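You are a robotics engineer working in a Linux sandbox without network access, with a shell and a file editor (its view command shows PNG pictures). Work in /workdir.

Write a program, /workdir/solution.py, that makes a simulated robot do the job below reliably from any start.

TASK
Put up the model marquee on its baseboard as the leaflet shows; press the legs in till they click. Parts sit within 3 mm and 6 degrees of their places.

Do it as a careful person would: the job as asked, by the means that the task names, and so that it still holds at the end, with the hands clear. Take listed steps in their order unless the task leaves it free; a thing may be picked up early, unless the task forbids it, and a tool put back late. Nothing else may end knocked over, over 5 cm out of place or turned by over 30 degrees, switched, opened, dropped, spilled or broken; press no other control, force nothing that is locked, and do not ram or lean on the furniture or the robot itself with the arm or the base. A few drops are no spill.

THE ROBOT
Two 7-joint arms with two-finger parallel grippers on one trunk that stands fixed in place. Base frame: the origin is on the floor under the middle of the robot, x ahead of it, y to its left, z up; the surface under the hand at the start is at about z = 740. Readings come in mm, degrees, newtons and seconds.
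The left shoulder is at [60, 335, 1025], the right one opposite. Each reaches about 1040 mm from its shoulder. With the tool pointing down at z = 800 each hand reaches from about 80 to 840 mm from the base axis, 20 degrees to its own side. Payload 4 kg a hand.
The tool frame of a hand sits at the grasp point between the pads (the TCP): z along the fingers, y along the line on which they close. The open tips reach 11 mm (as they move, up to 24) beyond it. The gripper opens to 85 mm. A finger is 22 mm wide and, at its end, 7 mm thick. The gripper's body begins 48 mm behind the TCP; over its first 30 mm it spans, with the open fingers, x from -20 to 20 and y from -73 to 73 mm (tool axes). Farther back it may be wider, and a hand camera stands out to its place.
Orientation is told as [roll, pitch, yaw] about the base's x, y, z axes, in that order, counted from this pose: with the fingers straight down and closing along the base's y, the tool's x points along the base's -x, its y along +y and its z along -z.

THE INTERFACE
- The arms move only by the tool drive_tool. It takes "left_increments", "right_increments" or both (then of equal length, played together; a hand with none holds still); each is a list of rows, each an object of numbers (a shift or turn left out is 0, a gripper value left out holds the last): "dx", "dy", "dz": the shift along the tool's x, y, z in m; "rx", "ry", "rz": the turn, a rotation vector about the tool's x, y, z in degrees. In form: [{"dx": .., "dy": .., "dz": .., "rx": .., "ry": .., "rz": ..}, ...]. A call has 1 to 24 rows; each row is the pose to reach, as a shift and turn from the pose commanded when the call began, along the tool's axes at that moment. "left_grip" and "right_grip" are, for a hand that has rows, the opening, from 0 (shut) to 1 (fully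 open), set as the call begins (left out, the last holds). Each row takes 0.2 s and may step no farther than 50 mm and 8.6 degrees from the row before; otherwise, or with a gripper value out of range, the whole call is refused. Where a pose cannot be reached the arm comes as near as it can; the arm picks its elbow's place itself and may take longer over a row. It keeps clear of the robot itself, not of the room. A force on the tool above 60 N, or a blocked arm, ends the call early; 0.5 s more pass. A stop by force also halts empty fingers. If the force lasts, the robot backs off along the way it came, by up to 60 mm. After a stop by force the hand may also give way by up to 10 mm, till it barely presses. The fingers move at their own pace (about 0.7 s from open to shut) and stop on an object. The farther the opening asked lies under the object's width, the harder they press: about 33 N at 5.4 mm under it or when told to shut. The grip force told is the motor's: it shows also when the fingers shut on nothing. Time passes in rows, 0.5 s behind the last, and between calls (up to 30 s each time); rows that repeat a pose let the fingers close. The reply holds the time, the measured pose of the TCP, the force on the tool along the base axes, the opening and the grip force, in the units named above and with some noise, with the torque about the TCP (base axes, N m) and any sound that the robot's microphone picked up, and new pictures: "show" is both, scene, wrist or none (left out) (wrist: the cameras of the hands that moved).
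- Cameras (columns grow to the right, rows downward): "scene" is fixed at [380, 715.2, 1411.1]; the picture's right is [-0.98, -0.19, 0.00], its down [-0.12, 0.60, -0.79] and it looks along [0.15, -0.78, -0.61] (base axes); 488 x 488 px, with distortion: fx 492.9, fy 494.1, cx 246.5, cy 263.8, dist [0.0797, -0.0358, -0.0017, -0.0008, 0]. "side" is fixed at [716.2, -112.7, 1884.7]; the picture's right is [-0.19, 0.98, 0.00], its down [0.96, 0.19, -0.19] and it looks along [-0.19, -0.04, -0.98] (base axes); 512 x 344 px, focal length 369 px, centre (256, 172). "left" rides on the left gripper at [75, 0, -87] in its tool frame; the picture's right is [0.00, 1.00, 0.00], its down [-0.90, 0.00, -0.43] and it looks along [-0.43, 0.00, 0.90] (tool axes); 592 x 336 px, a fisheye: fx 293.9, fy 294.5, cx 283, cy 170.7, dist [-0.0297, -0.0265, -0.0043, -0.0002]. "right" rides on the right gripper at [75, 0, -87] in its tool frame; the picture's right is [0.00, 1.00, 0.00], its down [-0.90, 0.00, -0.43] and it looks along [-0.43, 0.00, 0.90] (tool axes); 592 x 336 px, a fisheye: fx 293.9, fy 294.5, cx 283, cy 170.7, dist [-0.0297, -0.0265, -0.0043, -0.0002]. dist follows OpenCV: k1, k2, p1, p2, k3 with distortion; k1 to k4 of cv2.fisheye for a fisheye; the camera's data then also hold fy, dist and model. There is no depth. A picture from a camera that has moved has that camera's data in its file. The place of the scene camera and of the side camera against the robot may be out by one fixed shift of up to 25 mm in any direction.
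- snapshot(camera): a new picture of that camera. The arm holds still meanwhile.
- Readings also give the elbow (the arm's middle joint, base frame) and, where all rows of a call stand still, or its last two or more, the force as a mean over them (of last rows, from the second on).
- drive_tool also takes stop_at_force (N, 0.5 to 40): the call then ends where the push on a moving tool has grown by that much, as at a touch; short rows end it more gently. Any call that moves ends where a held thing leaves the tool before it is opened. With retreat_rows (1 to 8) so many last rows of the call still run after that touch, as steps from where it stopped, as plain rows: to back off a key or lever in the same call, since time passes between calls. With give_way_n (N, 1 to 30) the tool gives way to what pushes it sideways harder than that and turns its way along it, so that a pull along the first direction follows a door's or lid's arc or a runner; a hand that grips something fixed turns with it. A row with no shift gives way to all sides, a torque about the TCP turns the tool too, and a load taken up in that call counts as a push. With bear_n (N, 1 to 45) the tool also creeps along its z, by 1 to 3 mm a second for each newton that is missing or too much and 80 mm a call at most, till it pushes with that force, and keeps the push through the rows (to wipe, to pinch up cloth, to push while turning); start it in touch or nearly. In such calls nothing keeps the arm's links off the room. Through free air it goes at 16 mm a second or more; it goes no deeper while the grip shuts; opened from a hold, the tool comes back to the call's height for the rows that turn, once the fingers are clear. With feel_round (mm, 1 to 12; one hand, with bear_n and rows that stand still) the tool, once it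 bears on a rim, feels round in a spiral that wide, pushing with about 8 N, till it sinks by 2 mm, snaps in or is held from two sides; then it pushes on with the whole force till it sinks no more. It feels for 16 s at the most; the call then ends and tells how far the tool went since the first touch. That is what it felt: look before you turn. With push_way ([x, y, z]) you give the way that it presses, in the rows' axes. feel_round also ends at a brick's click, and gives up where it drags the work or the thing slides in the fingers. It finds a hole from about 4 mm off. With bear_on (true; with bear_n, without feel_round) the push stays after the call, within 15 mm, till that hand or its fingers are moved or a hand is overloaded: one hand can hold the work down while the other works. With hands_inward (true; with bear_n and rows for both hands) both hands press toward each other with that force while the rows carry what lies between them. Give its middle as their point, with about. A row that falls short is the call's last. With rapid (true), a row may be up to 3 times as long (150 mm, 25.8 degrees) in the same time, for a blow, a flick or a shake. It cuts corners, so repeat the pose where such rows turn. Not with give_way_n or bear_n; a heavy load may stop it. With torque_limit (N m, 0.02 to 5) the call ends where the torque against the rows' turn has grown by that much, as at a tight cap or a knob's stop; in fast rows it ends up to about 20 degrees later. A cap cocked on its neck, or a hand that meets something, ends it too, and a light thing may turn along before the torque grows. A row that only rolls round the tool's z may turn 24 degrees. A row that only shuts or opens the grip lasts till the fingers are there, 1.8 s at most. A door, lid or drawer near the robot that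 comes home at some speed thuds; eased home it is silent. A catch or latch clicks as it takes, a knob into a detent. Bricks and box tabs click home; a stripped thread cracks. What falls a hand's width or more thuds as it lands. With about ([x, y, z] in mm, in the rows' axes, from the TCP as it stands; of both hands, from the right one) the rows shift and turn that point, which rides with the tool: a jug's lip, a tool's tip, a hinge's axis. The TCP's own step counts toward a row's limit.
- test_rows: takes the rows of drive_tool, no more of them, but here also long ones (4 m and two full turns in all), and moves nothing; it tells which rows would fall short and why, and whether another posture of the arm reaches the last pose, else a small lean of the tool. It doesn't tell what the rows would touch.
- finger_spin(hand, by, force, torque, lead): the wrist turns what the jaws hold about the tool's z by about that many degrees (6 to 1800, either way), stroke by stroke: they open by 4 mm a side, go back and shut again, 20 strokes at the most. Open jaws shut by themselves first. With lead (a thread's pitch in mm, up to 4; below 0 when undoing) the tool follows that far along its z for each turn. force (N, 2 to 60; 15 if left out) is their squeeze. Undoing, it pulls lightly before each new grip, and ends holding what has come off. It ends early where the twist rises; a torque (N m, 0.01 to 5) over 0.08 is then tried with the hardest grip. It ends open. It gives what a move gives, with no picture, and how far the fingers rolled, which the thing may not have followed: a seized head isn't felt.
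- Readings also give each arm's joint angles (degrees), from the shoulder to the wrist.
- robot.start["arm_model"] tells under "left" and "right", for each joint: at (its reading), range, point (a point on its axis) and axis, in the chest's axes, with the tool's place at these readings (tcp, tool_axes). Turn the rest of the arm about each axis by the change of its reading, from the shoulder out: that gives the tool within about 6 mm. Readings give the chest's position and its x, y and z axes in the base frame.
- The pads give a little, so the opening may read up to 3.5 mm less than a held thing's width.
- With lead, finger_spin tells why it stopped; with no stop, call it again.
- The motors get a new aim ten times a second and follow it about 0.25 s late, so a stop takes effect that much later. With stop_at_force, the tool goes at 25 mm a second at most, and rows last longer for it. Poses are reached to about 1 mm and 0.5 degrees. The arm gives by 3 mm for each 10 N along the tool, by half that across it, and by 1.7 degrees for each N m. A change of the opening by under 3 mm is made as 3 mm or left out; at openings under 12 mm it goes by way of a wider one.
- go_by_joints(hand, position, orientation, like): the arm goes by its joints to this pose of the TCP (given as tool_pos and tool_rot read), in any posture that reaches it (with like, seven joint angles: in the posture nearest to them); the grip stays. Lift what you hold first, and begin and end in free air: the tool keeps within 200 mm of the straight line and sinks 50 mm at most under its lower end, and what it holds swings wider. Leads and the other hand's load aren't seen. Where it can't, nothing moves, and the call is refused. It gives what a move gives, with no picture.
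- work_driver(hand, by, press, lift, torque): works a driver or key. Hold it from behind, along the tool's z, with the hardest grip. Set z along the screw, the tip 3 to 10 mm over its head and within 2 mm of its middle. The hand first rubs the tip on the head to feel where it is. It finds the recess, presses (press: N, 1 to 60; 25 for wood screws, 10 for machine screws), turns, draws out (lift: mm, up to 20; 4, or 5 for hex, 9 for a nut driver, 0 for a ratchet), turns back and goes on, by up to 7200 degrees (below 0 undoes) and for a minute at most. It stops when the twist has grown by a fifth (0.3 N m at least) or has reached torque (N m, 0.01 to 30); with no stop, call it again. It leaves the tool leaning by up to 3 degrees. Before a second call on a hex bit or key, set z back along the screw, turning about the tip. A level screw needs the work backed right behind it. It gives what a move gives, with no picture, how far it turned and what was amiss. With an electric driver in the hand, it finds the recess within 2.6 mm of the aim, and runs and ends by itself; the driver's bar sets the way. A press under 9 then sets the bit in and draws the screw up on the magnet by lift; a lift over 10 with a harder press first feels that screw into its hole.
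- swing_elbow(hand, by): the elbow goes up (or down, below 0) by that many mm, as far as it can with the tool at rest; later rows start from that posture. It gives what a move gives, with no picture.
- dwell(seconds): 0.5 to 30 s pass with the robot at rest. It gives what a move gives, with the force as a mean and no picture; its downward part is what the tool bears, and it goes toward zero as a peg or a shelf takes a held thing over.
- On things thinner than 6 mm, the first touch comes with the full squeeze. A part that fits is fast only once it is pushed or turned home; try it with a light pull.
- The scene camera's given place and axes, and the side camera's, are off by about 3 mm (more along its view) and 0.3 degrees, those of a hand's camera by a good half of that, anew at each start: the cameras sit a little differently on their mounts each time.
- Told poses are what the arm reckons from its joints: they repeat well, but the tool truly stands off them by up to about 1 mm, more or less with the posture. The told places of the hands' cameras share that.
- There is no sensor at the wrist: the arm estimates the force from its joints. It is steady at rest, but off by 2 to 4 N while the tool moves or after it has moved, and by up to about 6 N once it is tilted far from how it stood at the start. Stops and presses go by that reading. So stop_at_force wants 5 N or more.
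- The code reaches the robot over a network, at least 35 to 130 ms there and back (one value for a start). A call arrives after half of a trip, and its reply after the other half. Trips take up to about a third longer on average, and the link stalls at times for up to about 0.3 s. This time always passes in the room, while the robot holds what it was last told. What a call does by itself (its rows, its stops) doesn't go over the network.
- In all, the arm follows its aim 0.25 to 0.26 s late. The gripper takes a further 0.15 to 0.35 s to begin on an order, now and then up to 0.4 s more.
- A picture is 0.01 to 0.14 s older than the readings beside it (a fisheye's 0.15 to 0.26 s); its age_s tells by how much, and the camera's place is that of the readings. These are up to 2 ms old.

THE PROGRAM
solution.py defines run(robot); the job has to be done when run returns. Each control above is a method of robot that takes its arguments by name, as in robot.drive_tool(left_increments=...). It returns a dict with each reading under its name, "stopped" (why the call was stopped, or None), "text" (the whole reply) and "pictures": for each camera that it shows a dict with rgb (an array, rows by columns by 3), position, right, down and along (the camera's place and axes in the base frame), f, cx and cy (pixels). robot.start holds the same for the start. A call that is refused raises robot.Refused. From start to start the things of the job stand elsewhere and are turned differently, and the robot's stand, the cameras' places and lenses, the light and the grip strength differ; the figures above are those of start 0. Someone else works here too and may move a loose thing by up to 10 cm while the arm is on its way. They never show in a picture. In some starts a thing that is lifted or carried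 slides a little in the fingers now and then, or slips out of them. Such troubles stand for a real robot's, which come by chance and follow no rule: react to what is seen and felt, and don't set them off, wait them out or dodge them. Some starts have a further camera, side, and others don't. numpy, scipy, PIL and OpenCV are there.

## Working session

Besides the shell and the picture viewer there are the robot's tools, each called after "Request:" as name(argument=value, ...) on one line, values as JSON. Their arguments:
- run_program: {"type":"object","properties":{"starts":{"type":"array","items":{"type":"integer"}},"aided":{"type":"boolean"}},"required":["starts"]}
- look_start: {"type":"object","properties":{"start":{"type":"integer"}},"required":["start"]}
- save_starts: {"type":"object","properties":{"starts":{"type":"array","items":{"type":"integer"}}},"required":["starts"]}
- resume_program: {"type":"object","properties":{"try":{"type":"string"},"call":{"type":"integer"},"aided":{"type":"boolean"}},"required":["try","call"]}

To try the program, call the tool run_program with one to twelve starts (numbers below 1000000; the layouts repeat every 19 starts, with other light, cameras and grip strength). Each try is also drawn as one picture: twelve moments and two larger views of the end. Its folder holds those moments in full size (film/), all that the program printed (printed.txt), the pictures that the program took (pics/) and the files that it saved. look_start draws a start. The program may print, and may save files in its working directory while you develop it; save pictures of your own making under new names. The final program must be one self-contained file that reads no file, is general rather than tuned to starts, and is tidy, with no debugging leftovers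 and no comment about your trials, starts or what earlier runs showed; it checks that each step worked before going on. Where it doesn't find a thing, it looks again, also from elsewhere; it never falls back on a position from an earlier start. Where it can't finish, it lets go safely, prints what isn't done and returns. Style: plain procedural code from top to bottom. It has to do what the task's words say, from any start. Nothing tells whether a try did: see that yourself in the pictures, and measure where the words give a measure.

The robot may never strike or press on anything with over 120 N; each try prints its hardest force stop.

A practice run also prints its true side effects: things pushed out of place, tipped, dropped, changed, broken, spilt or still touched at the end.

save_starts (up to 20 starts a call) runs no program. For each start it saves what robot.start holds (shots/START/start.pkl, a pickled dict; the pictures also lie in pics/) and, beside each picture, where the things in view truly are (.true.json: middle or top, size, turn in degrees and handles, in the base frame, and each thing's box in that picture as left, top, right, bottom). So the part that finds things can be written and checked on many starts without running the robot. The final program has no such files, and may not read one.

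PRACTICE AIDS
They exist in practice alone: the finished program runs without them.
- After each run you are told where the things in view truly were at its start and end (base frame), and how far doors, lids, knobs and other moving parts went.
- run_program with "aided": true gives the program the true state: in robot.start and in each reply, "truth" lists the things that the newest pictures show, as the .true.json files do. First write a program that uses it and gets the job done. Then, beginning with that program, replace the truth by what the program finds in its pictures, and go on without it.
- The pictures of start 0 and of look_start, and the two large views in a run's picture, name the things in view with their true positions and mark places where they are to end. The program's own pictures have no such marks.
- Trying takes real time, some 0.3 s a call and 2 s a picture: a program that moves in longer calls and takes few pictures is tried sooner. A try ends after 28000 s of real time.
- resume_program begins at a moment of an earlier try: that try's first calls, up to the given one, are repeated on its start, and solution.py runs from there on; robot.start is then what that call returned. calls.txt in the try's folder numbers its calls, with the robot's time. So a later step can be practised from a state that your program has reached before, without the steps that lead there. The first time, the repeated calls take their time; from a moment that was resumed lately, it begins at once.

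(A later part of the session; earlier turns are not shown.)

```bash
cd /workdir; grep -E "^(18[89]|19[0-5]) " runs/012_start44/log.txt | cut -c1-200; grep -E "^(31[7-9]|32[0-2]) " runs/012_start43/log.txt | cut -c1-200; sed -n '/^\[557\]/,/^\[573\]/p' runs/012_start47/dbg.txt | cut -c1-150;  sed -n '/^\[573\]/,/^\[654\]/p' runs/012_start47/dbg.txt | cut -c1-150|head -5; for s in 38 39 40 41 42 46; do echo "== $s"; grep -E "TROUBLE|gone|detour" runs/012_start$s/dbg.txt | sed 's/  */ /g' | cut -c1-100; done
```

```text
189 t=466.7 set_fingers<grip l n=1 [560.3, 202.4, 813.3] [0.0, -10.0, 17.7] F=[1.0, -1.5, 2.3] w=12.0 J=[-12  50 -50  98  59  52  98] 
190 t=468.5 follow<follow l n=6 [560.6, 202.3, 853.6] [0.0, -10.0, 17.7] F=[-0.1, -0.8, -1.0] w=12.0 J=[-14  47 -53  96  54  57 102] 
191 t=471.1 follow<travel l n=10 [561.4, -83.0, 953.3] [0.0, -10.2, 4.7] F=[-1.0, -2.0, 0.8] w=12.0 J=[ 24  55 -54  54  52  84 110] 
192 t=472.3 follow<travel l n=2 [561.0, -83.0, 953.8] [-0.1, -10.1, 4.7] F=[-1.4, -0.4, -0.3] w=26.4 J=[ 24  55 -54  54  51  84 110] 
193 t=473.7 set_fingers<follow l n=1 [561.0, -82.9, 953.7] [0.0, -10.1, 4.7] F=[-1.4, -0.4, -0.4] w=4.8 J=[ 24  55 -54  54  51  84 110] 
194 t=478.9 follow<follow l n=22 [429.8, 560.6, 1049.7] [0.0, -0.2, 134.9] F=[-0.1, -2.3, 1.3] w=5.2 J=[-57  22 -36  83  13  79  65] 
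195 t=483.0 follow<follow r n=13 [465.8, -317.7, 977.1] [0.0, -5.5, -47.1] F=[-0.6, 1.2, 1.0] w=85.2 J=[-38  26 -60 101  30  66 101] 
317 t=760.2 set_fingers<grip r n=1 [507.6, -470.4, 772.1] [0.0, 0.1, -103.9] F=[-0.3, -0.1, 1.2] w=14.8 J=[-34  46 -26 101  29  40  69] 
318 t=762.0 follow<follow r n=6 [507.4, -470.2, 812.6] [0.0, 0.1, -103.9] F=[-0.8, 1.1, -1.2] w=14.8 J=[-36  42 -28  99  26  46  71] 
319 t=763.7 follow<travel r n=5 [518.5, -368.6, 864.7] [-0.1, 0.0, -98.1] F=[-2.1, 0.9, 0.0] w=14.8 J=[-26  37 -33  98  25  53  65] 
320 t=765.2 follow<travel r n=2 [525.8, -300.4, 891.0] [-0.1, 0.0, -94.2] F=[-1.4, -1.2, 0.0] w=28.3 J=[-19  36 -35  95  24  57  62] ['heard: thud']
321 t=766.6 set_fingers<follow r n=1 [525.8, -300.5, 891.0] [-0.1, 0.0, -94.2] F=[-1.5, -1.1, 0.1] w=0.0 J=[-19  36 -35  95  24  57  62] ['heard: thud, thud, thud']
322 t=771.0 follow<follow r n=18 [451.4, -306.1, 943.7] [0.2, -10.0, 4.1] F=[-1.0, 0.7, -0.8] w=85.2 J=[-48  28 -71 113  37  52 144] 
[557] hunt truss 0.37 [555.37 265.68 782.88] [0. 0. 1.] [554.67 264.9  739.97]
[557] ===== - bay right detour 0 0 [ 0.   0.  88.5] 14 31 0.3 [   0.      0.      1.    472.5  -365.    739.97] 2474
[560] locate bay 0.6 0.98 0.98 [-0.28 -0.26  0.33  0.03  0.21  0.1 ]
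[562] close 0.03 [-0.48 -0.46  0.    0.01 -0.   -0.89]
[563] width 0.0
[565] TROUBLE the fingers did not get the bay
[573] hunt bay 0.37 [ 529.48 -424.75  781.26] [0. 0. 1.] [ 570.95 -377.13  739.97]
[573] hunt bay 0.37 [ 529.48 -424.75  781.26] [0. 0. 1.] [ 570.95 -377.13  739.97]
[573] ===== 6 truss right direct 20 [ 3.42  0.   61.4 ] 29 0.6 2510
[576] locate truss 0.53 0.99 0.99 [ 1.49  0.06  0.8   0.02  0.12 -0.09]
[578] close 0.63 [ 0.43  0.15  0.17  0.03 -0.04 -0.02]
[579] width 12.0
== 38
[74] TROUBLE DEV DROP leg at 5/16
[131] ===== - leg left detour 33 70 [22.47 0. 89.66] 10 27 7.5 [ -0. -0. 1. 479.34 128.69 745.36] 57
[214] TROUBLE DEV DROP truss at 7/8
[231] gone rail 0.26682806
[260] TROUBLE the fingers met something on their way to the rail
[293] TROUBLE DEV DROP rail at 3/14
[365] TROUBLE DEV DROP finial at 16/17
[406] TROUBLE DEV DROP bay at 3/14
== 39
[43] TROUBLE DEV DROP leg at 0/12
[168] TROUBLE DEV DROP truss at 1/12
[223] TROUBLE DEV DROP rail at 7/14
[234] ===== - rail left detour 29 53 [-96.74 -9.85 5. ] 10 27 4.6 [ 0.1 -0.61 0.79 446.85 192.19 773
[350] TROUBLE DEV DROP finial at 3/20
[384] ===== - finial right detour 2 30 [ 8. -21. 15.] 30 47 7.5 [ -0. -1. 0.03 462.5 -340. 746.3 ] 1
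[452] TROUBLE DEV DROP bay at 23/29
[469] ===== - bay right detour 41 70 [43.81 86.2 -6.97] 2.4 19 5.2 [ -0. -1. 0. 525. -310. 787.8] 18
== 40
[91] TROUBLE DEV DROP leg at 2/9
[193] TROUBLE DEV DROP truss at 0/10
[235] TROUBLE DEV DROP rail at 6/14
[300] TROUBLE DEV DROP finial at 1/22
[320] TROUBLE the fingers did not get the finial
[404] TROUBLE DEV DROP bay at 9/17
== 41
[121] TROUBLE DEV DROP leg at 2/17
[164] TROUBLE DEV DROP truss at 10/14
[265] TROUBLE DEV DROP rail at 18/29
[313] TROUBLE the finial is not where it was
[366] TROUBLE DEV DROP finial at 11/13
[396] TROUBLE DEV DROP bay at 7/16
[423] ===== - bay right detour 46 60 [47.25 86.2 -7.02] 2.4 19 6.4 [ -0. -1. 0. 532.5 -257.5 788.59]
== 42
[120] TROUBLE DEV DROP leg at 1/13
[184] TROUBLE DEV DROP truss at 1/10
[254] TROUBLE DEV DROP rail at 4/27
[297] TROUBLE DEV DROP finial at 6/17
[314] ===== - finial right detour 2 15 [ -8. -21. 15.] 30 47 7.5 [ -0. 1. 0.03 452.5 252.5 746.97] 1
[406] TROUBLE DEV DROP bay at 12/18
== 46
[76] TROUBLE DEV DROP leg at 13/17
[178] TROUBLE DEV DROP truss at 0/12
[262] TROUBLE DEV DROP rail at 4/27
[334] TROUBLE DEV DROP finial at 15/16
[352] TROUBLE DEV DROP bay at 11/14
```

View /workdir/runs/012_start45/film.png

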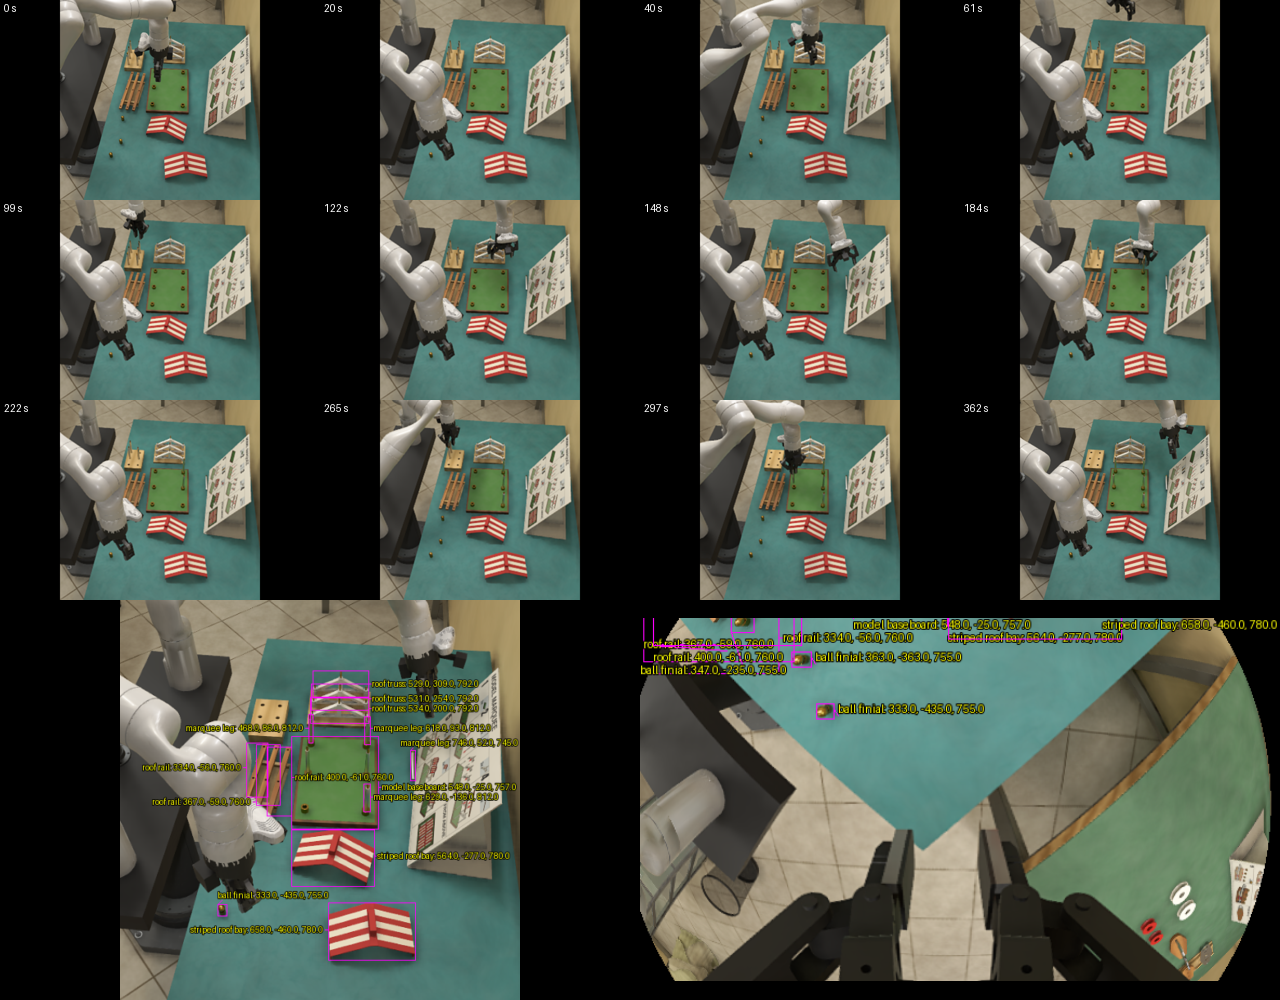

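```bash
cd /workdir; wc -l src/* dev/*.py dev/build.sh; cat dev/build.sh; cat src/a_geom.py src/b_shapes.py
```

```text
   210 src/a_geom.py
    94 src/b_shapes.py
   225 src/c_vision.py
   170 src/d_find.py
   163 src/d_hunt.py
   274 src/e_motion.py
   134 src/f_survey.py
   173 src/g_plan.py
   365 src/h_job.py
    12 dev/arm1.py
    67 dev/base.py
    11 dev/c1.py
    31 dev/c2.py
    17 dev/c3.py
    21 dev/cal1.py
    18 dev/cal2.py
    17 dev/cal3.py
    41 dev/cal4.py
    36 dev/dbg.py
    20 dev/drop.py
     4 dev/ed.py
    19 dev/f1.py
    26 dev/f2.py
    11 dev/f3.py
     8 dev/g1.py
     7 dev/g2.py
     9 dev/h1.py
    21 dev/k1.py
     6 dev/k2.py
    17 dev/k3.py
    13 dev/l1.py
    11 dev/l2.py
    77 dev/lib.py
    14 dev/list.py
    14 dev/mnt.py
    17 dev/mont.py
    31 dev/p1.py
    15 dev/q1.py
    19 dev/q2.py
    15 dev/q3.py
    11 dev/q4.py
    19 dev/st.py
    24 dev/t_err.py
    12 dev/t_survey.py
     1 dev/build.sh
  2520 total
cd /workdir; cat src/*.py dev/dbg.py "$@" > solution.py; python3 -c "import solution"
"""Puts up the model marquee: legs, trusses, rails, finials and roof bays, in the leaflet's order.

Lengths are in mm and angles in degrees. A pose is a 4 x 4 matrix in the base frame.
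"""
import collections
import contextlib
import dataclasses
import functools
import itertools

import cv2
import numpy as np
from scipy.ndimage import gaussian_filter, map_coordinates
from scipy.spatial import ConvexHull, KDTree
from scipy.spatial.transform import Rotation

HANDS = ("left", "right")
SIDE = {"left": 1, "right": -1}
OTHER = {"left": "right", "right": "left"}
UP = np.array([0.0, 0.0, 1.0])
FINGERS_DOWN = np.diag([-1.0, 1.0, -1.0, 1.0])
TABLE_Z = 740.0
FULL_OPENING = 85.0
CLEARANCE = 22.0
UPPER_ARM, FOREARM, WRIST_TO_TCP = 420.8, 314.4, 309.5
ELBOW_OUT = np.radians(25)
CHANCE = np.random.default_rng(0)

state = {}


@dataclasses.dataclass(eq=False)
class Thing:
    """Something in the room. It may ride on a rack or the board, and fill a seat of the marquee."""
    kind: str
    shape: dict
    pose: np.ndarray
    on: object = None
    seat: object = None


@dataclasses.dataclass(eq=False)
class Grasp:
    """The tool's pose on a part, the part's width between the pads, and the opening to come and go with."""
    pose: np.ndarray
    width: float
    opening: int
    use: str
    cost: float


class Trouble(Exception):
    """A step did not work."""


# ---------------------------------------------------------------- poses

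def shift(x=0.0, y=0.0, z=0.0):
    pose = np.eye(4)
    pose[:3, 3] = x, y, z
    return pose


def turn(axes, angles):
    pose = np.eye(4)
    pose[:3, :3] = Rotation.from_euler(axes, angles, degrees=True).as_matrix()
    return pose


def upright(x, y, z, yaw=0.0):
    return shift(x, y, z) @ turn("z", yaw)


def raised(pose, height):
    return shift(0, 0, height) @ pose


def inverse(pose):
    return np.linalg.inv(pose)


def carry_points(pose, points):
    return np.asarray(points, float) @ pose[:3, :3].T + pose[:3, 3]


def unit(vectors):
    return vectors / np.maximum(np.linalg.norm(vectors, axis=-1, keepdims=True), 1e-9)


def yaw_of(pose):
    return np.degrees(np.arctan2(pose[1, 0], pose[0, 0]))


def tilt_of(pose):
    return np.degrees(np.arccos(np.clip(pose[2, 2], -1, 1)))


def step_pose(step):
    """The pose of a step: a shift and a rotation vector."""
    pose = shift(*step[:3])
    pose[:3, :3] = Rotation.from_rotvec(step[3:], degrees=True).as_matrix()
    return pose


def step_between(start, end):
    """The step from one pose to another, along the axes of the first."""
    change = inverse(start) @ end
    return np.r_[change[:3, 3], Rotation.from_matrix(change[:3, :3]).as_rotvec(degrees=True)]


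def gap_between(start, end):
    step = step_between(start, end)
    return np.linalg.norm(step[:3]), np.linalg.norm(step[3:])


# ---------------------------------------------------------------- shapes

def segment(start, end, first, second):
    """Edge samples: rows of a point, its tangent and the normals of the two faces that meet."""
    start, end = np.asarray(start, float), np.asarray(end, float)
    count = int(np.clip(np.linalg.norm(end - start) / 2.5, 2, 50))
    points = start + np.outer((np.arange(count) + 0.5) / count, end - start)
    return np.c_[points, np.tile(np.r_[unit(end - start), first, second], (count, 1))]


def round_of(count):
    angles = (np.arange(count) + 0.5) * 2 * np.pi / count
    return np.c_[np.cos(angles), np.sin(angles), np.zeros(count)]


def circle(centre, radius, face, wall):
    out = round_of(int(12 + 2 * radius))
    faces = np.tile(face * UP, (len(out), 1))
    return np.c_[centre + radius * out, np.cross(UP, out), faces, out if wall else faces]


def planes_of(corners):
    return np.unique(ConvexHull(corners).equations.round(5), axis=0)


def solid(corners):
    corners = np.array(corners, float)
    planes = planes_of(corners)
    touching = np.abs(corners @ planes[:, :3].T + planes[:, 3]) < 0.01
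    edges = []
    for a, b in itertools.combinations(range(len(planes)), 2):
        ends = corners[touching[:, a] & touching[:, b]]
        if len(ends) == 2:
            edges.append(segment(*ends, planes[a, :3], planes[b, :3]))
    return {"hulls": [planes], "corners": [corners], "edges": edges}


def box(xs, ys, zs):
    return solid(list(itertools.product(xs, ys, zs)))


def rod(x, y, radius, low, high, rims=(-1, 1)):
    corners = np.vstack([[x, y, z] + radius * round_of(12) for z in (low, high)])
    edges = [circle([x, y, high if face > 0 else low], radius, face, True) for face in rims]
    return {"hulls": [planes_of(corners)], "corners": [corners], "edges": edges,
            "rods": [(x, y, radius, low, high)]}


def ball(x, y, z, radius):
    corners = np.vstack([[x, y, z + radius * np.sin(a)] + radius * np.cos(a) * round_of(8)
                         for a in np.radians([-80, -40, 0, 40, 80])])
    return {"hulls": [planes_of(corners)], "corners": [corners], "balls": [(x, y, z, radius)]}


def hole(x, y, z, radius, face=1):
    return {"edges": [circle([x, y, z], radius, face, False)]}


def grid_of(xs, ys, zs):
    return np.stack(np.meshgrid(xs, ys, zs, indexing="ij"), axis=-1).reshape(-1, 3).astype(float)


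def skin_of(corners, planes):
    points = grid_of(*(np.arange(low + 0.1, high, 7) for low, high in zip(corners.min(0), corners.max(0))))
    return points[inside([planes], points) & ~inside([planes], points, -7)]


def core_of(shape):
    """Points spread at random through a shape, a little under its skin."""
    points = CHANCE.uniform(shape["skin"].min(axis=0), shape["skin"].max(axis=0), (20000, 3))
    return points[inside(shape["hulls"], points, -0.8)][:600]


def inside(hulls, points, margin=0.0):
    return np.any([(points @ h[:, :3].T + h[:, 3]).max(axis=1) < margin for h in hulls], axis=0)


def shape_of(pieces):
    """Joins pieces into one shape, without the edges where two of them lie flush."""
    shape = {key: [item for piece in pieces for item in piece.get(key, [])]
             for key in ("hulls", "corners", "edges", "rods", "balls")}
    edges = np.vstack(shape["edges"])
    points, first, second = edges[:, :3], edges[:, 6:9], edges[:, 9:]
    flush = inside(shape["hulls"], points + 0.3 * first - 0.1 * second)
    flush |= inside(shape["hulls"], points + 0.3 * second - 0.1 * first)
    flush &= ~inside(shape["hulls"], points + 0.1 * first + 0.1 * second)
    shape["edges"] = edges[~flush]
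    shape["skin"] = np.vstack([points, *shape["corners"], *map(skin_of, shape["corners"], shape["hulls"])])
    shape["core"] = core_of(shape)
    shape["middle"] = (shape["skin"].min(axis=0) + shape["skin"].max(axis=0)) / 2
    shape["bounds"] = [(c.mean(axis=0), np.linalg.norm(c - c.mean(axis=0), axis=1).max())
                       for c in shape["corners"]]
    return shape


def pin(x, y, radius, low, high):
    return [rod(x, y, radius, low, high - radius, rims=(-1,)), ball(x, y, high - 0.8 * radius, 0.8 * radius)]


def slab(half_width, section):
    """A solid that reaches as far to both sides along x, with a convex section in y and z."""
    return solid([(x, y, z) for x in (-half_width, half_width) for y, z in section])


@functools.lru_cache(maxsize=None)
def gripper_shape(opening):
    """The hand in its tool frame, a little larger than it is."""
    half = opening / 2
    tip = np.sqrt(57.15 ** 2 - (half - 5) ** 2) - 32.5
    pieces = [box((-32, 32), (-40, 40), (-100, -63)), rod(0, 0, 47, -310, -85),
              box((-60, -30), (-18, 18), (-145, -90)), box((30, 90), (-50, 50), (-200, -150)),
              box((40, 102), (-20, 20), (-125, -90))]
    for side in (-1, 1):
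        pad = [(half - 0.3, tip), (half + 8.5, tip), (half + 8.5, tip - 40), (half - 0.3, tip - 40)]
        back = [(half + 2, tip - 10), (half + 15, tip - 16), (half + 17, tip - 48), (half + 2, tip - 48)]
        inner = [(half + 1, tip - 46), (half + 16, tip - 46), (22, -80), (5, -74)]
        outer = [(half + 12, tip - 45), (half + 33, tip - 45), (max(69, half + 33), -68), (69, -95), (20, -85)]
        for width, section in ((11, pad), (10, back), (20, inner), (14.5, outer)):
            pieces.append(slab(width, [(side * y, z) for y, z in section]))
    return shape_of(pieces)


def pads_shape():
    """The edges of the wide open pads, in the tool frame."""
    edges = []
    for side in (-1, 1):
        y, face = side * 43.3, np.array([0, -side, 0])
        edges += [segment((-11.5, y, -24), (-11.5, y, 8), face, face), segment((11.5, y, -24), (11.5, y, 2), face, face),
                  segment((-8, y, 11.5), (7, y, 11.5), face, face)]
    return {"edges": np.vstack(edges), "hulls": [], "bounds": [], "rods": [], "balls": [], "middle": np.zeros(3)}


def board_shape():
    lawn = [(-143, -98, LAWN_Z), (143, -98, LAWN_Z), (143, 98, LAWN_Z), (-143, 98, LAWN_Z)]
    pieces = [box((-149.3, 149.3), (-104.3, 104.3), (0, LAWN_Z)),
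              {"edges": [segment(lawn[k - 1], lawn[k], UP, UP) for k in range(4)]}]
    for x, y in itertools.product(FRAME_XS, EAVE_YS):
        pieces += [rod(x, y, 9.75, LAWN_Z, 34), hole(x, y, 33.9, 5.2)]
    return shape_of(pieces)


def truss_shape():
    pieces = [box((-5.8, 5.8), (-6, 6), (21, 62)), box((-70, 70), (-6, 6), (15, 22))] + pin(0, 0, 2.25, 62, 84)
    for side in (-1, 1):
        rafter = [(67.8, 24.2), (5.5, 58.2), (1.6, 51), (63.9, 17)]
        pieces += [solid([(side * x, y, z) for x, z in rafter for y in (-6, 6)]), rod(side * 75, 0, 7.2, 0, 22)]
        pieces += pin(side * 75, 0, 2.25, 22, 34)
    return shape_of(pieces)


def rail_shape():
    holes = [hole(x, 0, 5 + 5 * face, 2.9, face) for x in FRAME_XS for face in (-1, 1)]
    return shape_of([box((-127, 127), (-6.5, 6.5), (0, 10))] + holes)


def bay_shape():
    pieces = [box((-23.5, 23.5), (-7, 7), (63, 80)), box((-48.2, 48.2), (-7.7, 7.7), (61, 63.5))]
    for side in (-1, 1):
        slope = unit(np.array([0, side * 42.5, 79.7]))
        stripes = [segment((x, side * 7.7, 63.5), (x, side * 87.4, 21), slope, slope)
                   for x in 13.75 * np.arange(-2.5, 3)]
        pieces += [slab(48.2, [(side * 7.7, 63.5), (side * 87.4, 21), (side * 87.4, 18.5), (side * 7.7, 61)]),
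                   box((-48.2, 48.2), (side * 85, side * 87.4), (3, 21)), {"edges": stripes}]
    return shape_of(pieces)


def table_shape(corners):
    return shape_of([solid([(x, y, z) for x, y in corners for z in (-5, 0)])])


FRAME_XS = (-115, 0, 115)
EAVE_YS = (-75, 75)
LAWN_Z = 18.6
ROUND = ("leg", "finial")
SHAPES = {
    "board": board_shape(),
    "leg": shape_of([rod(0, 0, 5, 0, 96)] + pin(0, 0, 2.95, 96, 108)),
    "truss": truss_shape(),
    "rail": rail_shape(),
    "finial": shape_of([rod(0, 0, 6.7, 0, 13.5), rod(0, 0, 3, 13.5, 17, rims=()), ball(0, 0, 22.7, 7.5)]),
    "bay": bay_shape(),
    "leg rack": shape_of([box((-75, 75), (-47, 47), (0, 29.5))]),
    "truss rack": shape_of([box((-90, 90), (-75, 75), (0, 10))]),
    "rail rack": shape_of([box((-85, 85), (-50, 50), (0, 4))]
                          + [box((x - 5, x + 5), (-48, 48), (4, 15)) for x in (-70, 70)]),
    "leaflet": shape_of([slab(210, [(0, 0), (0, 6), (148, 263), (190, 0)])]),
}
```

```bash
cd /workdir; cat src/h_job.py
```

```text
# ---------------------------------------------------------------- handling the parts

ENTRY = {"leg": 16, "truss": 12, "rail": 22, "finial": 12, "bay": 35}  # how far above its seat a part can first touch


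def locate(thing, view):
    """Measures a thing that is in sight, along with its rack or what it carries. What is gone is booked as lost."""
    bodies = with_riders(thing.on or thing)
    if len(seen_edges(view, bodies)[0]) < 15 * len(bodies):
        return
    before = bodies[0].pose
    share = place_on_table(bodies, [view])
    dbg("locate", bodies[0].kind, round(share, 2), round(presence(bodies, [view]), 2), round(presence([thing], [view]), 2), step_between(before, bodies[0].pose))
    if share < (0.1 if bodies[0].kind in ROUND else 0.25) or is_gone(bodies[0], [view]):
        move(bodies, before @ inverse(bodies[0].pose))
        lose(bodies)
    elif is_gone(thing, [view]):
        lose([thing])
    if thing not in state["things"]:
        raise Trouble(f"the {thing.kind} is not where it was")


def grip(hand, part, grasp):
    """Closes the fingers on a part, and gives its pose in the tool frame."""
    goal = part.pose @ grasp.pose
    above = backed(goal, max(60, table_z() + 150 - goal[2, 3]))
    take_turn(hand)
    travel(hand, above if strain(hand, above) < 0.9 else backed(goal, 60), grasp.opening)
    locate(part, look(hand))
    if gap_between(goal, part.pose @ grasp.pose)[0] > 2:
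        follow(hand, [backed(part.pose @ grasp.pose, 60)])
    if lower(hand, part.pose @ grasp.pose) > 3:
        state["mishaps"].append(goal)
        give_up_on(hand, part, f"the fingers met something on their way to the {part.kind}")
    before = part.pose
    share = fit([part], [look(hand)], (1, 1, 0.1, 0.1, 0.1, 1), (4, 3, 2, 2))
    dbg("close", round(share, 2), step_between(before @ grasp.pose, part.pose @ grasp.pose))
    if max(gap_between(tool_pose(hand), part.pose @ grasp.pose)) > 1.5:
        lower(hand, part.pose @ grasp.pose)
    error = step_between(tool_pose(hand), part.pose @ grasp.pose)
    set_fingers(hand, 0)
    dbg("width", opening_of(hand))
    if not -3.5 < opening_of(hand) - grasp.width < 2:
        set_fingers(hand, grasp.opening)
        state["mishaps"].append(goal)
        give_up_on(hand, part, f"the fingers did not get the {part.kind}")
    return step_pose(error * (1, 0, 1, 0, 1, 0)) @ inverse(grasp.pose)


def withdraw(hand, distance=55):
    follow(hand, [backed(state["aim"][hand], distance)], stride=11)


def give_up_on(hand, part, reason):
    withdraw(hand)
    lose([part])
    raise Trouble(reason)


def pick(hand, part, grasp):
    state["load"][hand] = part, grip(hand, part, grasp)
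    state["things"].remove(part)
    part.on = part.seat = None
    withdraw(hand, 40)


def check_load(hand, view):
    """Notes the new pose of a held part that has slid in the fingers, a little or far."""
    part, held = state["load"][hand]
    tool, load = view["tool"], view["screens"][1]
    best = fit([load], [view], [0.5] * 6, (3, 2, 2))
    pads = tool @ shift(0, 0, 12)
    pads[:3, 2] = (backed(tool, 1) - tool)[:3, 3]
    pads[:3, 0] = np.cross(pads[:3, 1], pads[:3, 2])
    for steps in (steps_within(2, 0, 2, 0, 0, 0), steps_within(2, 0, 16, 0, 8, 0) - (0, 0, 11, 0, 0, 0)):
        load.pose = tool @ held
        line_up([load], [view], steps, pads)
        share = fit([load], [view], (1, 0.5, 1, 0.5, 1, 0.5), (3, 2, 2), pads)
        slide = step_between(pads, load.pose @ inverse(tool @ held) @ pads) * (1, 0, 1, 0, 1, 0)
        dbg("load" + "AB"[len(steps) > 30] + "!" * bool(share > 1.25 * best + 0.08), round(best, 2), round(share, 2), slide[::2], opening_of(hand))
        if share > 1.25 * best + 0.08:
            state["load"][hand] = part, inverse(tool) @ pads @ step_pose(slide) @ inverse(pads) @ tool @ held
        best = max(best, share)


def tool_for(hand, pose):
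    """The tool's pose that gives the held part a pose."""
    return pose @ inverse(state["load"][hand][1])


def release(hand, opening):
    unload(hand)
    set_fingers(hand, opening)
    withdraw(hand)


def set_down(hand, pose, opening):
    """Leaves the held part in a resting pose. It is looked for before it is used again."""
    part = state["load"][hand][0]
    travel(hand, raised(tool_for(hand, pose), 30))
    check_load(hand, look(hand))
    lower(hand, tool_for(hand, pose), stride=3)
    release(hand, opening)
    lose([part])


def put_aside(hand):
    """Frees a hand by leaving what it holds on a clear part of the table."""
    part, held = state["load"][hand]
    part.pose = tool_pose(hand) @ held
    grasp = Grasp(inverse(held), opening_of(hand), round(opening_of(hand) + 15), "moving", 0)
    take_turn(hand)
    for poses, height in itertools.product(resting_poses(part), (0, 5, 11)):
        ends = easiest(hand, part.kind, [raised(pose, height) for pose in poses], grasp, ceilings_for(hand, part))
        if ends:
            return set_down(hand, ends[0][1], grasp.opening)
    raise Trouble(f"there is no place to leave the {part.kind}")


def insert(hand, board, place):
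    """Lowers the held part into a place on the board, anew and a little aside where it does not go in."""
    kind = state["load"][hand][0].kind
    travel(hand, raised(tool_for(hand, board.pose @ place), ENTRY[kind] + 25))
    for nudge in (0, 0, 2, -2, 4, -4):
        view = look(hand)
        locate(board, view)
        check_load(hand, view)
        goal = tool_for(hand, board.pose @ place)
        goal = shift(*nudge * np.cross(goal[:3, 1], UP)) @ goal
        follow(hand, [raised(goal, ENTRY[kind] + 4)], stride=10)
        for force in (7, 12):
            short = lower(hand, raised(goal, -2), 2, force)
            dbg("short", round(short, 1), reading(hand, "wrist_force"), str(state["readings"]["stopped"])[:17])
            if short < 6:
                return goal
        check_load(hand, look(hand))
        if gap_between(tool_pose(hand), tool_for(hand, board.pose @ place))[0] < 4:
            return tool_pose(hand)
        follow(hand, [raised(goal, ENTRY[kind] + 25)], stride=8)
    raise Trouble(f"the {kind} does not go into its place")


def press(hand, goal, force):
    """Presses the leg in the fingers down till it clicks, and eases off. Gives whether it is home."""
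    push = 0
    for depth in (18, 25, 32, 40):
        if not state["clicked"] and tool_pose(hand)[2, 3] > goal[2, 3] - 7 and push < force - 6:
            lower(hand, raised(goal, -depth), 2, force - max(push, 0))
            push = reading(hand, "wrist_force")[2]
            dbg("pressed", depth, round(tool_pose(hand)[2, 3] - goal[2, 3], 1), reading(hand, "wrist_force"), state["clicked"])
    drive(hand, line_between(state["aim"][hand], raised(goal, tool_pose(hand)[2, 3] - goal[2, 3]), 8))
    return state["clicked"] or push > 32


# ---------------------------------------------------------------- the job

SEATS = ([("leg", shift(x, y, 18)) for y in EAVE_YS[::-1] for x in FRAME_XS]
         + [("truss", upright(x, 0, 113.7, 90)) for x in FRAME_XS[::-1]]
         + [("rail", shift(0, y, z)) for y, z in ((75, 135.7), (-75, 135.7), (0, 175.7))]
         + [("finial", shift(x, 0, 185.7)) for x in FRAME_XS]
         + [("bay", shift(x, 0, 125.3)) for x in (-57.5, 57.5)])


def misfit(part, target):
    """How far the part's worst corner is from where a pose has it."""
    corners = np.vstack(part.shape["corners"])
    return min(np.linalg.norm(carry_points(part.pose - target @ like, corners), axis=1).max()
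               for like in like_turns(part.kind))


def note_seats(board):
    """Books the parts that are seen in their seats. A leg counts only once it has been pressed home."""
    for seat, (kind, place) in enumerate(SEATS):
        for part in things_of(kind):
            if part.seat is None and misfit(part, board.pose @ place) < 4:
                if kind != "leg" or seat in state["pressed"]:
                    part.pose, part.on, part.seat = board.pose @ place, board, seat


def open_seats():
    return sorted(set(range(len(SEATS))) - {thing.seat for thing in state["things"]})


def check_seated(part, views):
    """Measures a part that should be in its seat, and books it as lost if it does not show there."""
    target = part.pose
    share = fit([part], views, [1] * 6)
    dbg("seated" + str(len(views)), part.kind, round(share, 2), round(presence([part], views), 2), round(misfit(part, target), 1))
    if share < (0.1 if part.kind in ROUND else 0.25) or is_gone(part, views) or misfit(part, target) > 4:
        lose([part])
    part.pose = target


def inspect(board, kinds):
    """Checks the built parts of some kinds from several sides."""
    parts = [part for part in with_riders(board) if part.kind in kinds]
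    views = examine(board.pose[:3, 3] + 120 * UP)
    place_on_table(with_riders(board), views)
    for part in parts:
        check_seated(part, views)


def build_in(hand, board, seat, place, opening):
    """Puts the held part into its seat, lets go and looks at it."""
    part = state["load"][hand][0]
    state["clicked"] = False
    state["pressed"].discard(seat)
    goal = insert(hand, board, place)
    if part.kind == "leg" and tilt_of(goal) > 145:
        press(hand, goal, 30)
    if state["clicked"]:
        state["pressed"].add(seat)
    release(hand, opening)
    view = look(hand)
    locate(board, view)
    part.pose, part.on = board.pose @ place, board
    if part.kind != "leg":
        check_seated(part, [view])


def plan_for(parts, targets, *uses):
    return plan_move(parts, targets, [grasp for grasp in grasps_of(parts[0].kind) if grasp.use in uses])


def press_home(leg, seat):
    """Presses a leg that stands in its socket, with the fingers round its pin and on its shoulder."""
    plan = plan_for([leg], [leg.pose], "pressing")
    if not plan:
        raise Trouble("no hand can press the leg")
    hand, _, grasp, leg.pose, _ = plan
    grip(hand, leg, grasp)
    state["clicked"] = False
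    if press(hand, state["aim"][hand], 40):
        state["pressed"].add(seat)
    set_fingers(hand, grasp.opening)
    withdraw(hand)


def push_along(part, hand, start, end):
    take_turn(hand)
    travel(hand, backed(start, 60), 0)
    if lower(hand, start) > 3 or lower(hand, end, force=6) > 20:
        state["mishaps"].append(start)
    withdraw(hand)
    lose([part])


def most_in_the_way(part, others):
    """Which of some other parts has to go first to make room at a part. The marquee comes down from the top."""
    near, gaps = KDTree(skin_points([part])[:, :2]), {}
    for other in others:
        points = skin_points([other])
        gaps[other] = (near.query(points[:, :2])[0] - np.clip(points[:, 2] - middle_of(part)[2], -60, 80)).min()
    nearest = min((other for other in others if gaps[other] < 25), key=gaps.get, default=None)
    if nearest is None or nearest.seat is None:
        return nearest
    latest = max((other for other in others if other.seat is not None), key=lambda other: other.seat)
    return nearest if nearest.kind == latest.kind else latest


def bring_into_the_open(part, waiting=()):
    """Moves a part to where a better grasp is possible, if need be after the parts that keep the hands from it."""
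    while part in state["things"]:
        detours = (plan_for([part], poses, "building", "moving") for poses in resting_poses(part))
        detour = next(filter(None, detours), None)
        if detour:
            hand, _, grasp, part.pose, end = detour
            dbg("=====", "-", part.kind, hand, "detour", round(180 - tilt_of(part.pose @ grasp.pose)), round(180 - tilt_of(end @ grasp.pose)), grasp.pose[:3, 3], grasp.width, grasp.opening, round(grasp.cost, 1), end[:3, 2:].T.ravel())
            pick(hand, part, grasp)
            return set_down(hand, end, grasp.opening)
        push = part.seat is None and plan_push(part)
        if push:
            dbg("=====", "-", part.kind, push[0], "detour push", push[1][:3, 3], push[2][:3, 3])
            return push_along(part, *push)
        waiting = {*waiting, part, *(leg for leg in things_of("leg") if leg.seat is not None)}
        other = most_in_the_way(part, [other for other in state["things"] if other.kind in RESTS and other not in waiting])
        if not other:
            state["dead_ends"] += 1
            lose([part])
            raise Trouble(f"no hand can get at the {part.kind}")
        bring_into_the_open(other, waiting)
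        search()
    return None


def advance(board, seat):
    """Takes one step towards filling a seat. Parts that lie on or beside the board are dealt with first."""
    kind, place = SEATS[seat]
    target = board.pose @ place
    loose = [part for part in state["things"] if part.kind in RESTS and part.seat is None]
    wanted = [part for part in loose if part.kind == kind]
    for part in wanted:
        if kind == "leg" and misfit(part, target) < 9:
            return press_home(part, seat)
    on_board = sorted((part for part in loose if lies_over(part, board, 5)), key=lambda part: middle_of(part)[2])
    parts = on_board[-1:] or [part for part in wanted if not part.on and lies_over(part, board, 80)] or wanted
    if not parts:
        lose([Thing(kind, SHAPES[kind], target)])
        raise Trouble(f"no {kind} is to be seen")
    plan = parts[0].kind == kind and plan_for(parts, [target], "building")
    if not plan:
        return bring_into_the_open(parts[0])
    hand, part, grasp, part.pose, end = plan
    dbg("=====", seat, kind, hand, "direct", round(180 - tilt_of(grasp.pose)), grasp.pose[:3, 3], grasp.opening, round(grasp.cost, 1))
    place = inverse(board.pose) @ end
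    pick(hand, part, grasp)
    return build_in(hand, board, seat, place, grasp.opening)


def build():
    """Fills the seats in the leaflet's order, and puts right what goes wrong on the way."""
    board, = things_of("board")
    tries = collections.Counter()
    while open_seats() and tries[open_seats()[0]] < 12 and state["dead_ends"] < 3:
        tries[open_seats()[0]] += 1
        try:
            if state["lost"]:
                search()
            if board not in state["things"]:
                return
            for hand in HANDS:
                if state["load"][hand]:
                    put_aside(hand)
            note_seats(board)
            for seat in open_seats()[:1] if not state["lost"] else []:
                advance(board, seat)
                note_seats(board)
                kind = SEATS[seat][0]
                if kind != "leg" and all(SEATS[other][0] != kind for other in open_seats()):
                    inspect(board, (kind, "finial"))
        except Trouble as trouble:
            dbg("TROUBLE", trouble)
            print(f"Trying again, as {trouble}.")


def clear_hands():
    """Puts down what the hands still hold, and moves them away from the work."""
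    for hand in HANDS:
        try:
            if state["load"][hand]:
                put_aside(hand)
        except Trouble:
            if state["load"][hand]:
                lower(hand, raised(state["aim"][hand], table_z() - tool_pose(hand)[2, 3]))
                release(hand, opening_of(hand) + 10)
        park(hand)


def run(robot):
    shoulders = {hand: np.add(robot.start["arm_model"][hand]["point"][1], robot.start["chest position"])
                 for hand in HANDS}
    state.update(robot=robot, readings=robot.start, shoulder=shoulders, table=Thing("table", {}, shift(0, 0, TABLE_Z)),
                 things=[], lost=[], mishaps=[], pressed=set(), clicked=False, aim={}, mount={},
                 load=dict.fromkeys(HANDS), dead_ends=0)
    for steps in ((take_stock, build), (clear_hands,)):
        try:
            for step in steps:
                step()
        except Trouble as trouble:
            print(f"Stopping, as {trouble}.")
    missing = collections.Counter(SEATS[seat][0] for seat in open_seats())
    if missing:
        print("Not done. Parts not in place: " + ", ".join(f"{kind} x {count}" for kind, count in missing.items()))
    else:
        print("The marquee is up.")
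```

```bash
cd /workdir; cat src/g_plan.py
```

```text
# ---------------------------------------------------------------- choosing a grasp

PINCHES = {  # where a part may be pinched across y: the pose, the width there, what it is good for, its cost
    "leg": [(shift(0, 0, 82), 10, "building", 0), (shift(0, 0, 55), 10, "building", 1.5),
            (shift(0, 0, 104.3), 6, "pressing", 4),
            *((shift(0, 0, z) @ turn("y", 90), 10, "moving", 3 + abs(z - 50) / 30) for z in (8, 30, 50, 70, 90))],
    "truss": [(shift(0, 0, 52), 12, "building", 0), (shift(-35, 0, 37.5), 12, "building", 2.5),
              (shift(35, 0, 37.5), 12, "building", 3), (upright(0, 0, 74, 90), 4.5, "moving", 3),
              (shift(0, 0, 49.5) @ turn("x", 90), 69, "moving", 4),
              *((upright(x, 0, 3, 90) @ turn("y", 90), 14.4, "moving", 6) for x in (-75, 75))],
    "rail": [*((shift(x, 0, 5), 13, "building", cost) for x, cost in ((-40, 0), (40, 0.5), (-90, 2), (90, 2.5))),
             *((shift(x, 0, 5) @ turn("x", roll), width, "moving", 3 + (x / 80) ** 2)
               for x in (-122, -95, -60, 15, 60, 95, 122) for roll, width in ((0, 13), (90, 10)))],
    "finial": [(shift(0, 0, 22.7), 15, "building", 0), (shift(0, 0, 22.7) @ turn("y", 90), 15, "moving", 3),
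               (shift(0, 0, 6) @ turn("y", 90), 13.4, "moving", 4), (shift(0, 0, 15) @ turn("x", 90), 30, "moving", 5)],
    "bay": [(shift(0, 0, 75), 14, "building", 0),
            *((shift(x, 86.2, 9) @ turn("y", 180), 2.4, "moving", 4) for x in (-38, 0, 38))],
}
BITES = {  # where on the pads the part is pinched: cost
    (0, 10): 0, (0, 13.5): 0.3, (0, 17): 0.6, (0, 18.5): 1, (0, 20): 1.5, (-8, 21): 2.5, (8, 21): 2.5,
}
GAPS = {17: 0, 10: 0.5, 6: 4}  # how much wider than the part the fingers open: cost


def like_turns(kind):
    """The turns about its upright that leave a kind of part as it is."""
    return [turn("z", yaw) for yaw in range(0, 360, 15 if kind in ROUND else 180)]


def clashes(shape, other, pose):
    """Whether a shape meets another that has a pose in its frame."""
    return (inside(shape["hulls"], carry_points(pose, other["skin"]), 0.3).any()
            or inside(other["hulls"], carry_points(inverse(pose), shape["skin"]), 0.3).any())


@functools.lru_cache(maxsize=None)
def grasps_of(kind):
    """All grasps in which the hand touches a part with its pads alone, the best first."""
    grasps = []
    for pinch, bite, gap, lean in itertools.product(PINCHES[kind], BITES, GAPS, range(-90, 91, 10)):
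        place, width, use, cost = pinch
        tool = place @ turn("y", lean) @ FINGERS_DOWN @ shift(-bite[0], 0, -bite[1])
        opening = round(np.clip(width + gap, 12, FULL_OPENING))
        if not any(clashes(SHAPES[kind], gripper_shape(span), tool) for span in (round(width + 3), opening)):
            grasps.append(Grasp(tool, width, opening, use, cost + BITES[bite] + GAPS[gap] + (lean / 25) ** 2))
    return sorted(grasps, key=lambda grasp: grasp.cost)


def awkwardness(hand, tool, opening, ceilings):
    """What it costs to come down to a pose: strain of the arm, lack of room, and mishaps there."""
    if tool[2, 2] > -0.25 or abs(tool[2, 1]) > 0.8:
        return np.inf
    worst = worst_strain(hand, [tool, backed(tool, 60)])
    if worst >= 1:
        return np.inf
    points = carry_points(tool, gripper_shape(opening)["skin"])
    if headroom(ceilings[0], points) < 0.2:
        return np.inf
    tight = sum(headroom(ceiling, points) < 0.2 for ceiling in ceilings[1:])
    mishaps = sum(np.less(gap_between(tool, other), (130, 12)).all() for other in state["mishaps"])
    return (3 * worst ** 2 + 0.3 * tight ** 2 + 8 * tool[2, 1] ** 2 + 2 * mishaps
            + abs(posture_for(hand, tool)[6] - 60) / 1000)


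def ceilings_for(hand, part):
    tops = height_map(hand, part)
    return [widened(tops, margin) for margin in (0, 2.5, 5, 12)]


def easiest(hand, kind, poses, grasp, ceilings):
    """Of some poses of a part and their like turns, the two in which a grasp costs least, with that cost."""
    poses = [pose @ like for like in like_turns(kind) for pose in poses]
    costs = [awkwardness(hand, pose @ grasp.pose, grasp.opening, ceilings) for pose in poses]
    return [(costs[k], poses[k]) for k in np.argsort(costs)[:2] if np.isfinite(costs[k])]


def plan_move(parts, targets, grasps):
    """The best hand, part, grasp, and poses of the part before and after, to reach one of some targets."""
    kind, least, plan = parts[0].kind, np.inf, None
    rooms = {(hand, part): ceilings_for(hand, part) for hand in HANDS for part in parts}
    for grasp, ((hand, part), ceilings) in itertools.product(grasps, rooms.items()):
        basic = grasp.cost + 0.3 * (gap_between(tool_pose(hand), parking_of(hand))[0] < 20)
        starts = easiest(hand, kind, [part.pose], grasp, ceilings) if basic < least else []
        ends = easiest(hand, kind, targets, grasp, ceilings) if starts and basic + starts[0][0] < least else []
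        for (first, start), (second, end) in itertools.product(starts, ends):
            if basic + first + second < least:
                skin = np.vstack([gripper_shape(grasp.opening)["skin"],
                                  carry_points(inverse(grasp.pose), part.shape["skin"])])
                worst = worst_strain(hand, route(hand, start @ grasp.pose, end @ grasp.pose, skin, ceilings[0]))
                if worst < 1 and basic + first + second + 2 * worst ** 2 < least:
                    least, plan = basic + first + second + 2 * worst ** 2, (hand, part, grasp, start, end)
    return plan


def remoteness(points):
    """How far places are from where the hands work best."""
    return np.hypot(points[..., 0] - 520, 0.6 * (np.abs(points[..., 1]) - 200))


def free_spots(part, tops):
    """Some places on the table, within easy reach, that have room for a part and the hand."""
    places = map_points(table_z())
    on_table = inside(state["table"].shape["hulls"], map_points(-1.0).reshape(-1, 3)).reshape(MAP_SIZE)
    room = CELL * cv2.distanceTransform(np.uint8(on_table & (tops < table_z() + 1)), cv2.DIST_L2, 5)
    wanted = np.linalg.norm(part.shape["skin"] - part.shape["middle"], axis=1).max() / 2 + 75
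    far = np.linalg.norm(places - middle_of(part), axis=2)
    costs, spots = remoteness(places) + 0.4 * far + 20 * np.maximum(wanted - room, 0), []
    for _ in range(6):
        spots.append(places[np.unravel_index(costs.argmin(), costs.shape)])
        costs[np.linalg.norm(places - spots[-1], axis=2) < 70] = np.inf
    return spots


def handiest(part, poses):
    """A few of some lying poses, drawn from those in which a part is most easily set upright."""
    rooms, costs = {hand: ceilings_for(hand, part) for hand in HANDS}, []
    holds = [(turn("z", yaw) @ grasp.pose, grasp) for grasp in grasps_of(part.kind) for yaw in (0, 180)
             if tilt_of(grasp.pose) > 125 and grasp.use != "pressing"]
    holds = [(tool, grasp) for tool, grasp in holds
             if all(carry_points(rest @ tool, gripper_shape(grasp.opening)["skin"])[:, 2].min() > 0.2
                    for rest in (RESTS[part.kind], np.eye(4)))]
    for pose in poses:
        hand = "left" if pose[1, 3] > 0 else "right"
        costs.append(min((grasp.cost + awkwardness(hand, pose @ tool, grasp.opening, rooms[hand])
                          for tool, grasp in holds[:20]), default=0) + 2 * CHANCE.random())
    return [poses[k] for k in np.argsort(costs)[:6] if np.isfinite(costs[k])]


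def resting_poses(part):
    """Yields lists of poses in which to leave a part for a new grasp, the most helpful list first."""
    tops = np.maximum(*(height_map(hand, part) for hand in HANDS))
    spots, skin, ceiling = free_spots(part, tops), part.shape["skin"], widened(tops, 20)
    standing = [upright(*spot, yaw) for spot in spots for yaw in range(0, 180, 180 if part.kind in ROUND else 30)]
    lying = [upright(*spot, yaw) @ RESTS[part.kind] for spot in spots for yaw in range(-90, 91, 30)]
    standing, lying = ([pose for pose in poses if headroom(ceiling, carry_points(pose, skin)) > -1]
                       for poses in (standing, lying))
    yield [pose for pose in free_holes() if pose[2, 3] < table_z() + 10] if part.kind == "leg" else standing
    for rack in things_of("leg rack") if part.kind == "rail" else []:
        tipping = [rack.pose @ upright(0, 0, 34, yaw) @ turn("x", 38) for yaw in range(0, 360, 15)]
        yield [pose for pose in tipping if headroom(tops, carry_points(pose, skin)) > -1]
    yield handiest(part, lying)
    yield lying


def pushes_of(part):
    """The level shifts of a part that nothing stops, those that end in the most open space first."""
    points, tops = skin_points([part]), height_map("left", part)
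    crowd, middle = gaussian_filter(tops, 10), middle_of(part)
    pushes = [push for push in np.vstack([length * round_of(120) for length in (30, 60)])
              if all(np.mean(tops[cells_of(points + share * push)] > points[:, 2] + 4) < 0.03 for share in (0.3, 0.6, 1))]
    return sorted(pushes, key=lambda push: crowd[cells_of(points + push)].mean() + remoteness(middle + push) / 20)


def plan_push(part):
    """The hand, and the tool's poses before and after, for pushing a part into the open with shut fingers."""
    points = skin_points([part])
    rooms = {hand: (ceilings_for(hand, None), ceilings_for(hand, part)) for hand in HANDS}
    for push in pushes_of(part)[:40]:
        way, plans = unit(push), []
        rear = points[points @ way < (points @ way).min() + 3].mean(axis=0)
        for hand, spin, lean, aside in itertools.product(HANDS, range(0, 360, 30), (0, -25, 25), (0, -6, 6)):
            tips = rear - 18 * way + aside * np.cross(UP, way) - 2 * UP
            start = hand_pose(hand, *tips, spin, lean) @ shift(0, 0, -24.5)
            end, (before, after) = shift(*push + 8 * way) @ start, rooms[hand]
            cost = awkwardness(hand, start, 0, before) + abs(lean) / 25 + abs(aside)
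            if np.isfinite(cost):
                cost += max(awkwardness(hand, tool, 0, after) for tool in line_between(start, end, 15))
            plans += [(cost, hand, start, end)] * bool(np.isfinite(cost))
        if plans:
            return min(plans, key=lambda plan: plan[0])[1:]
    return None
```

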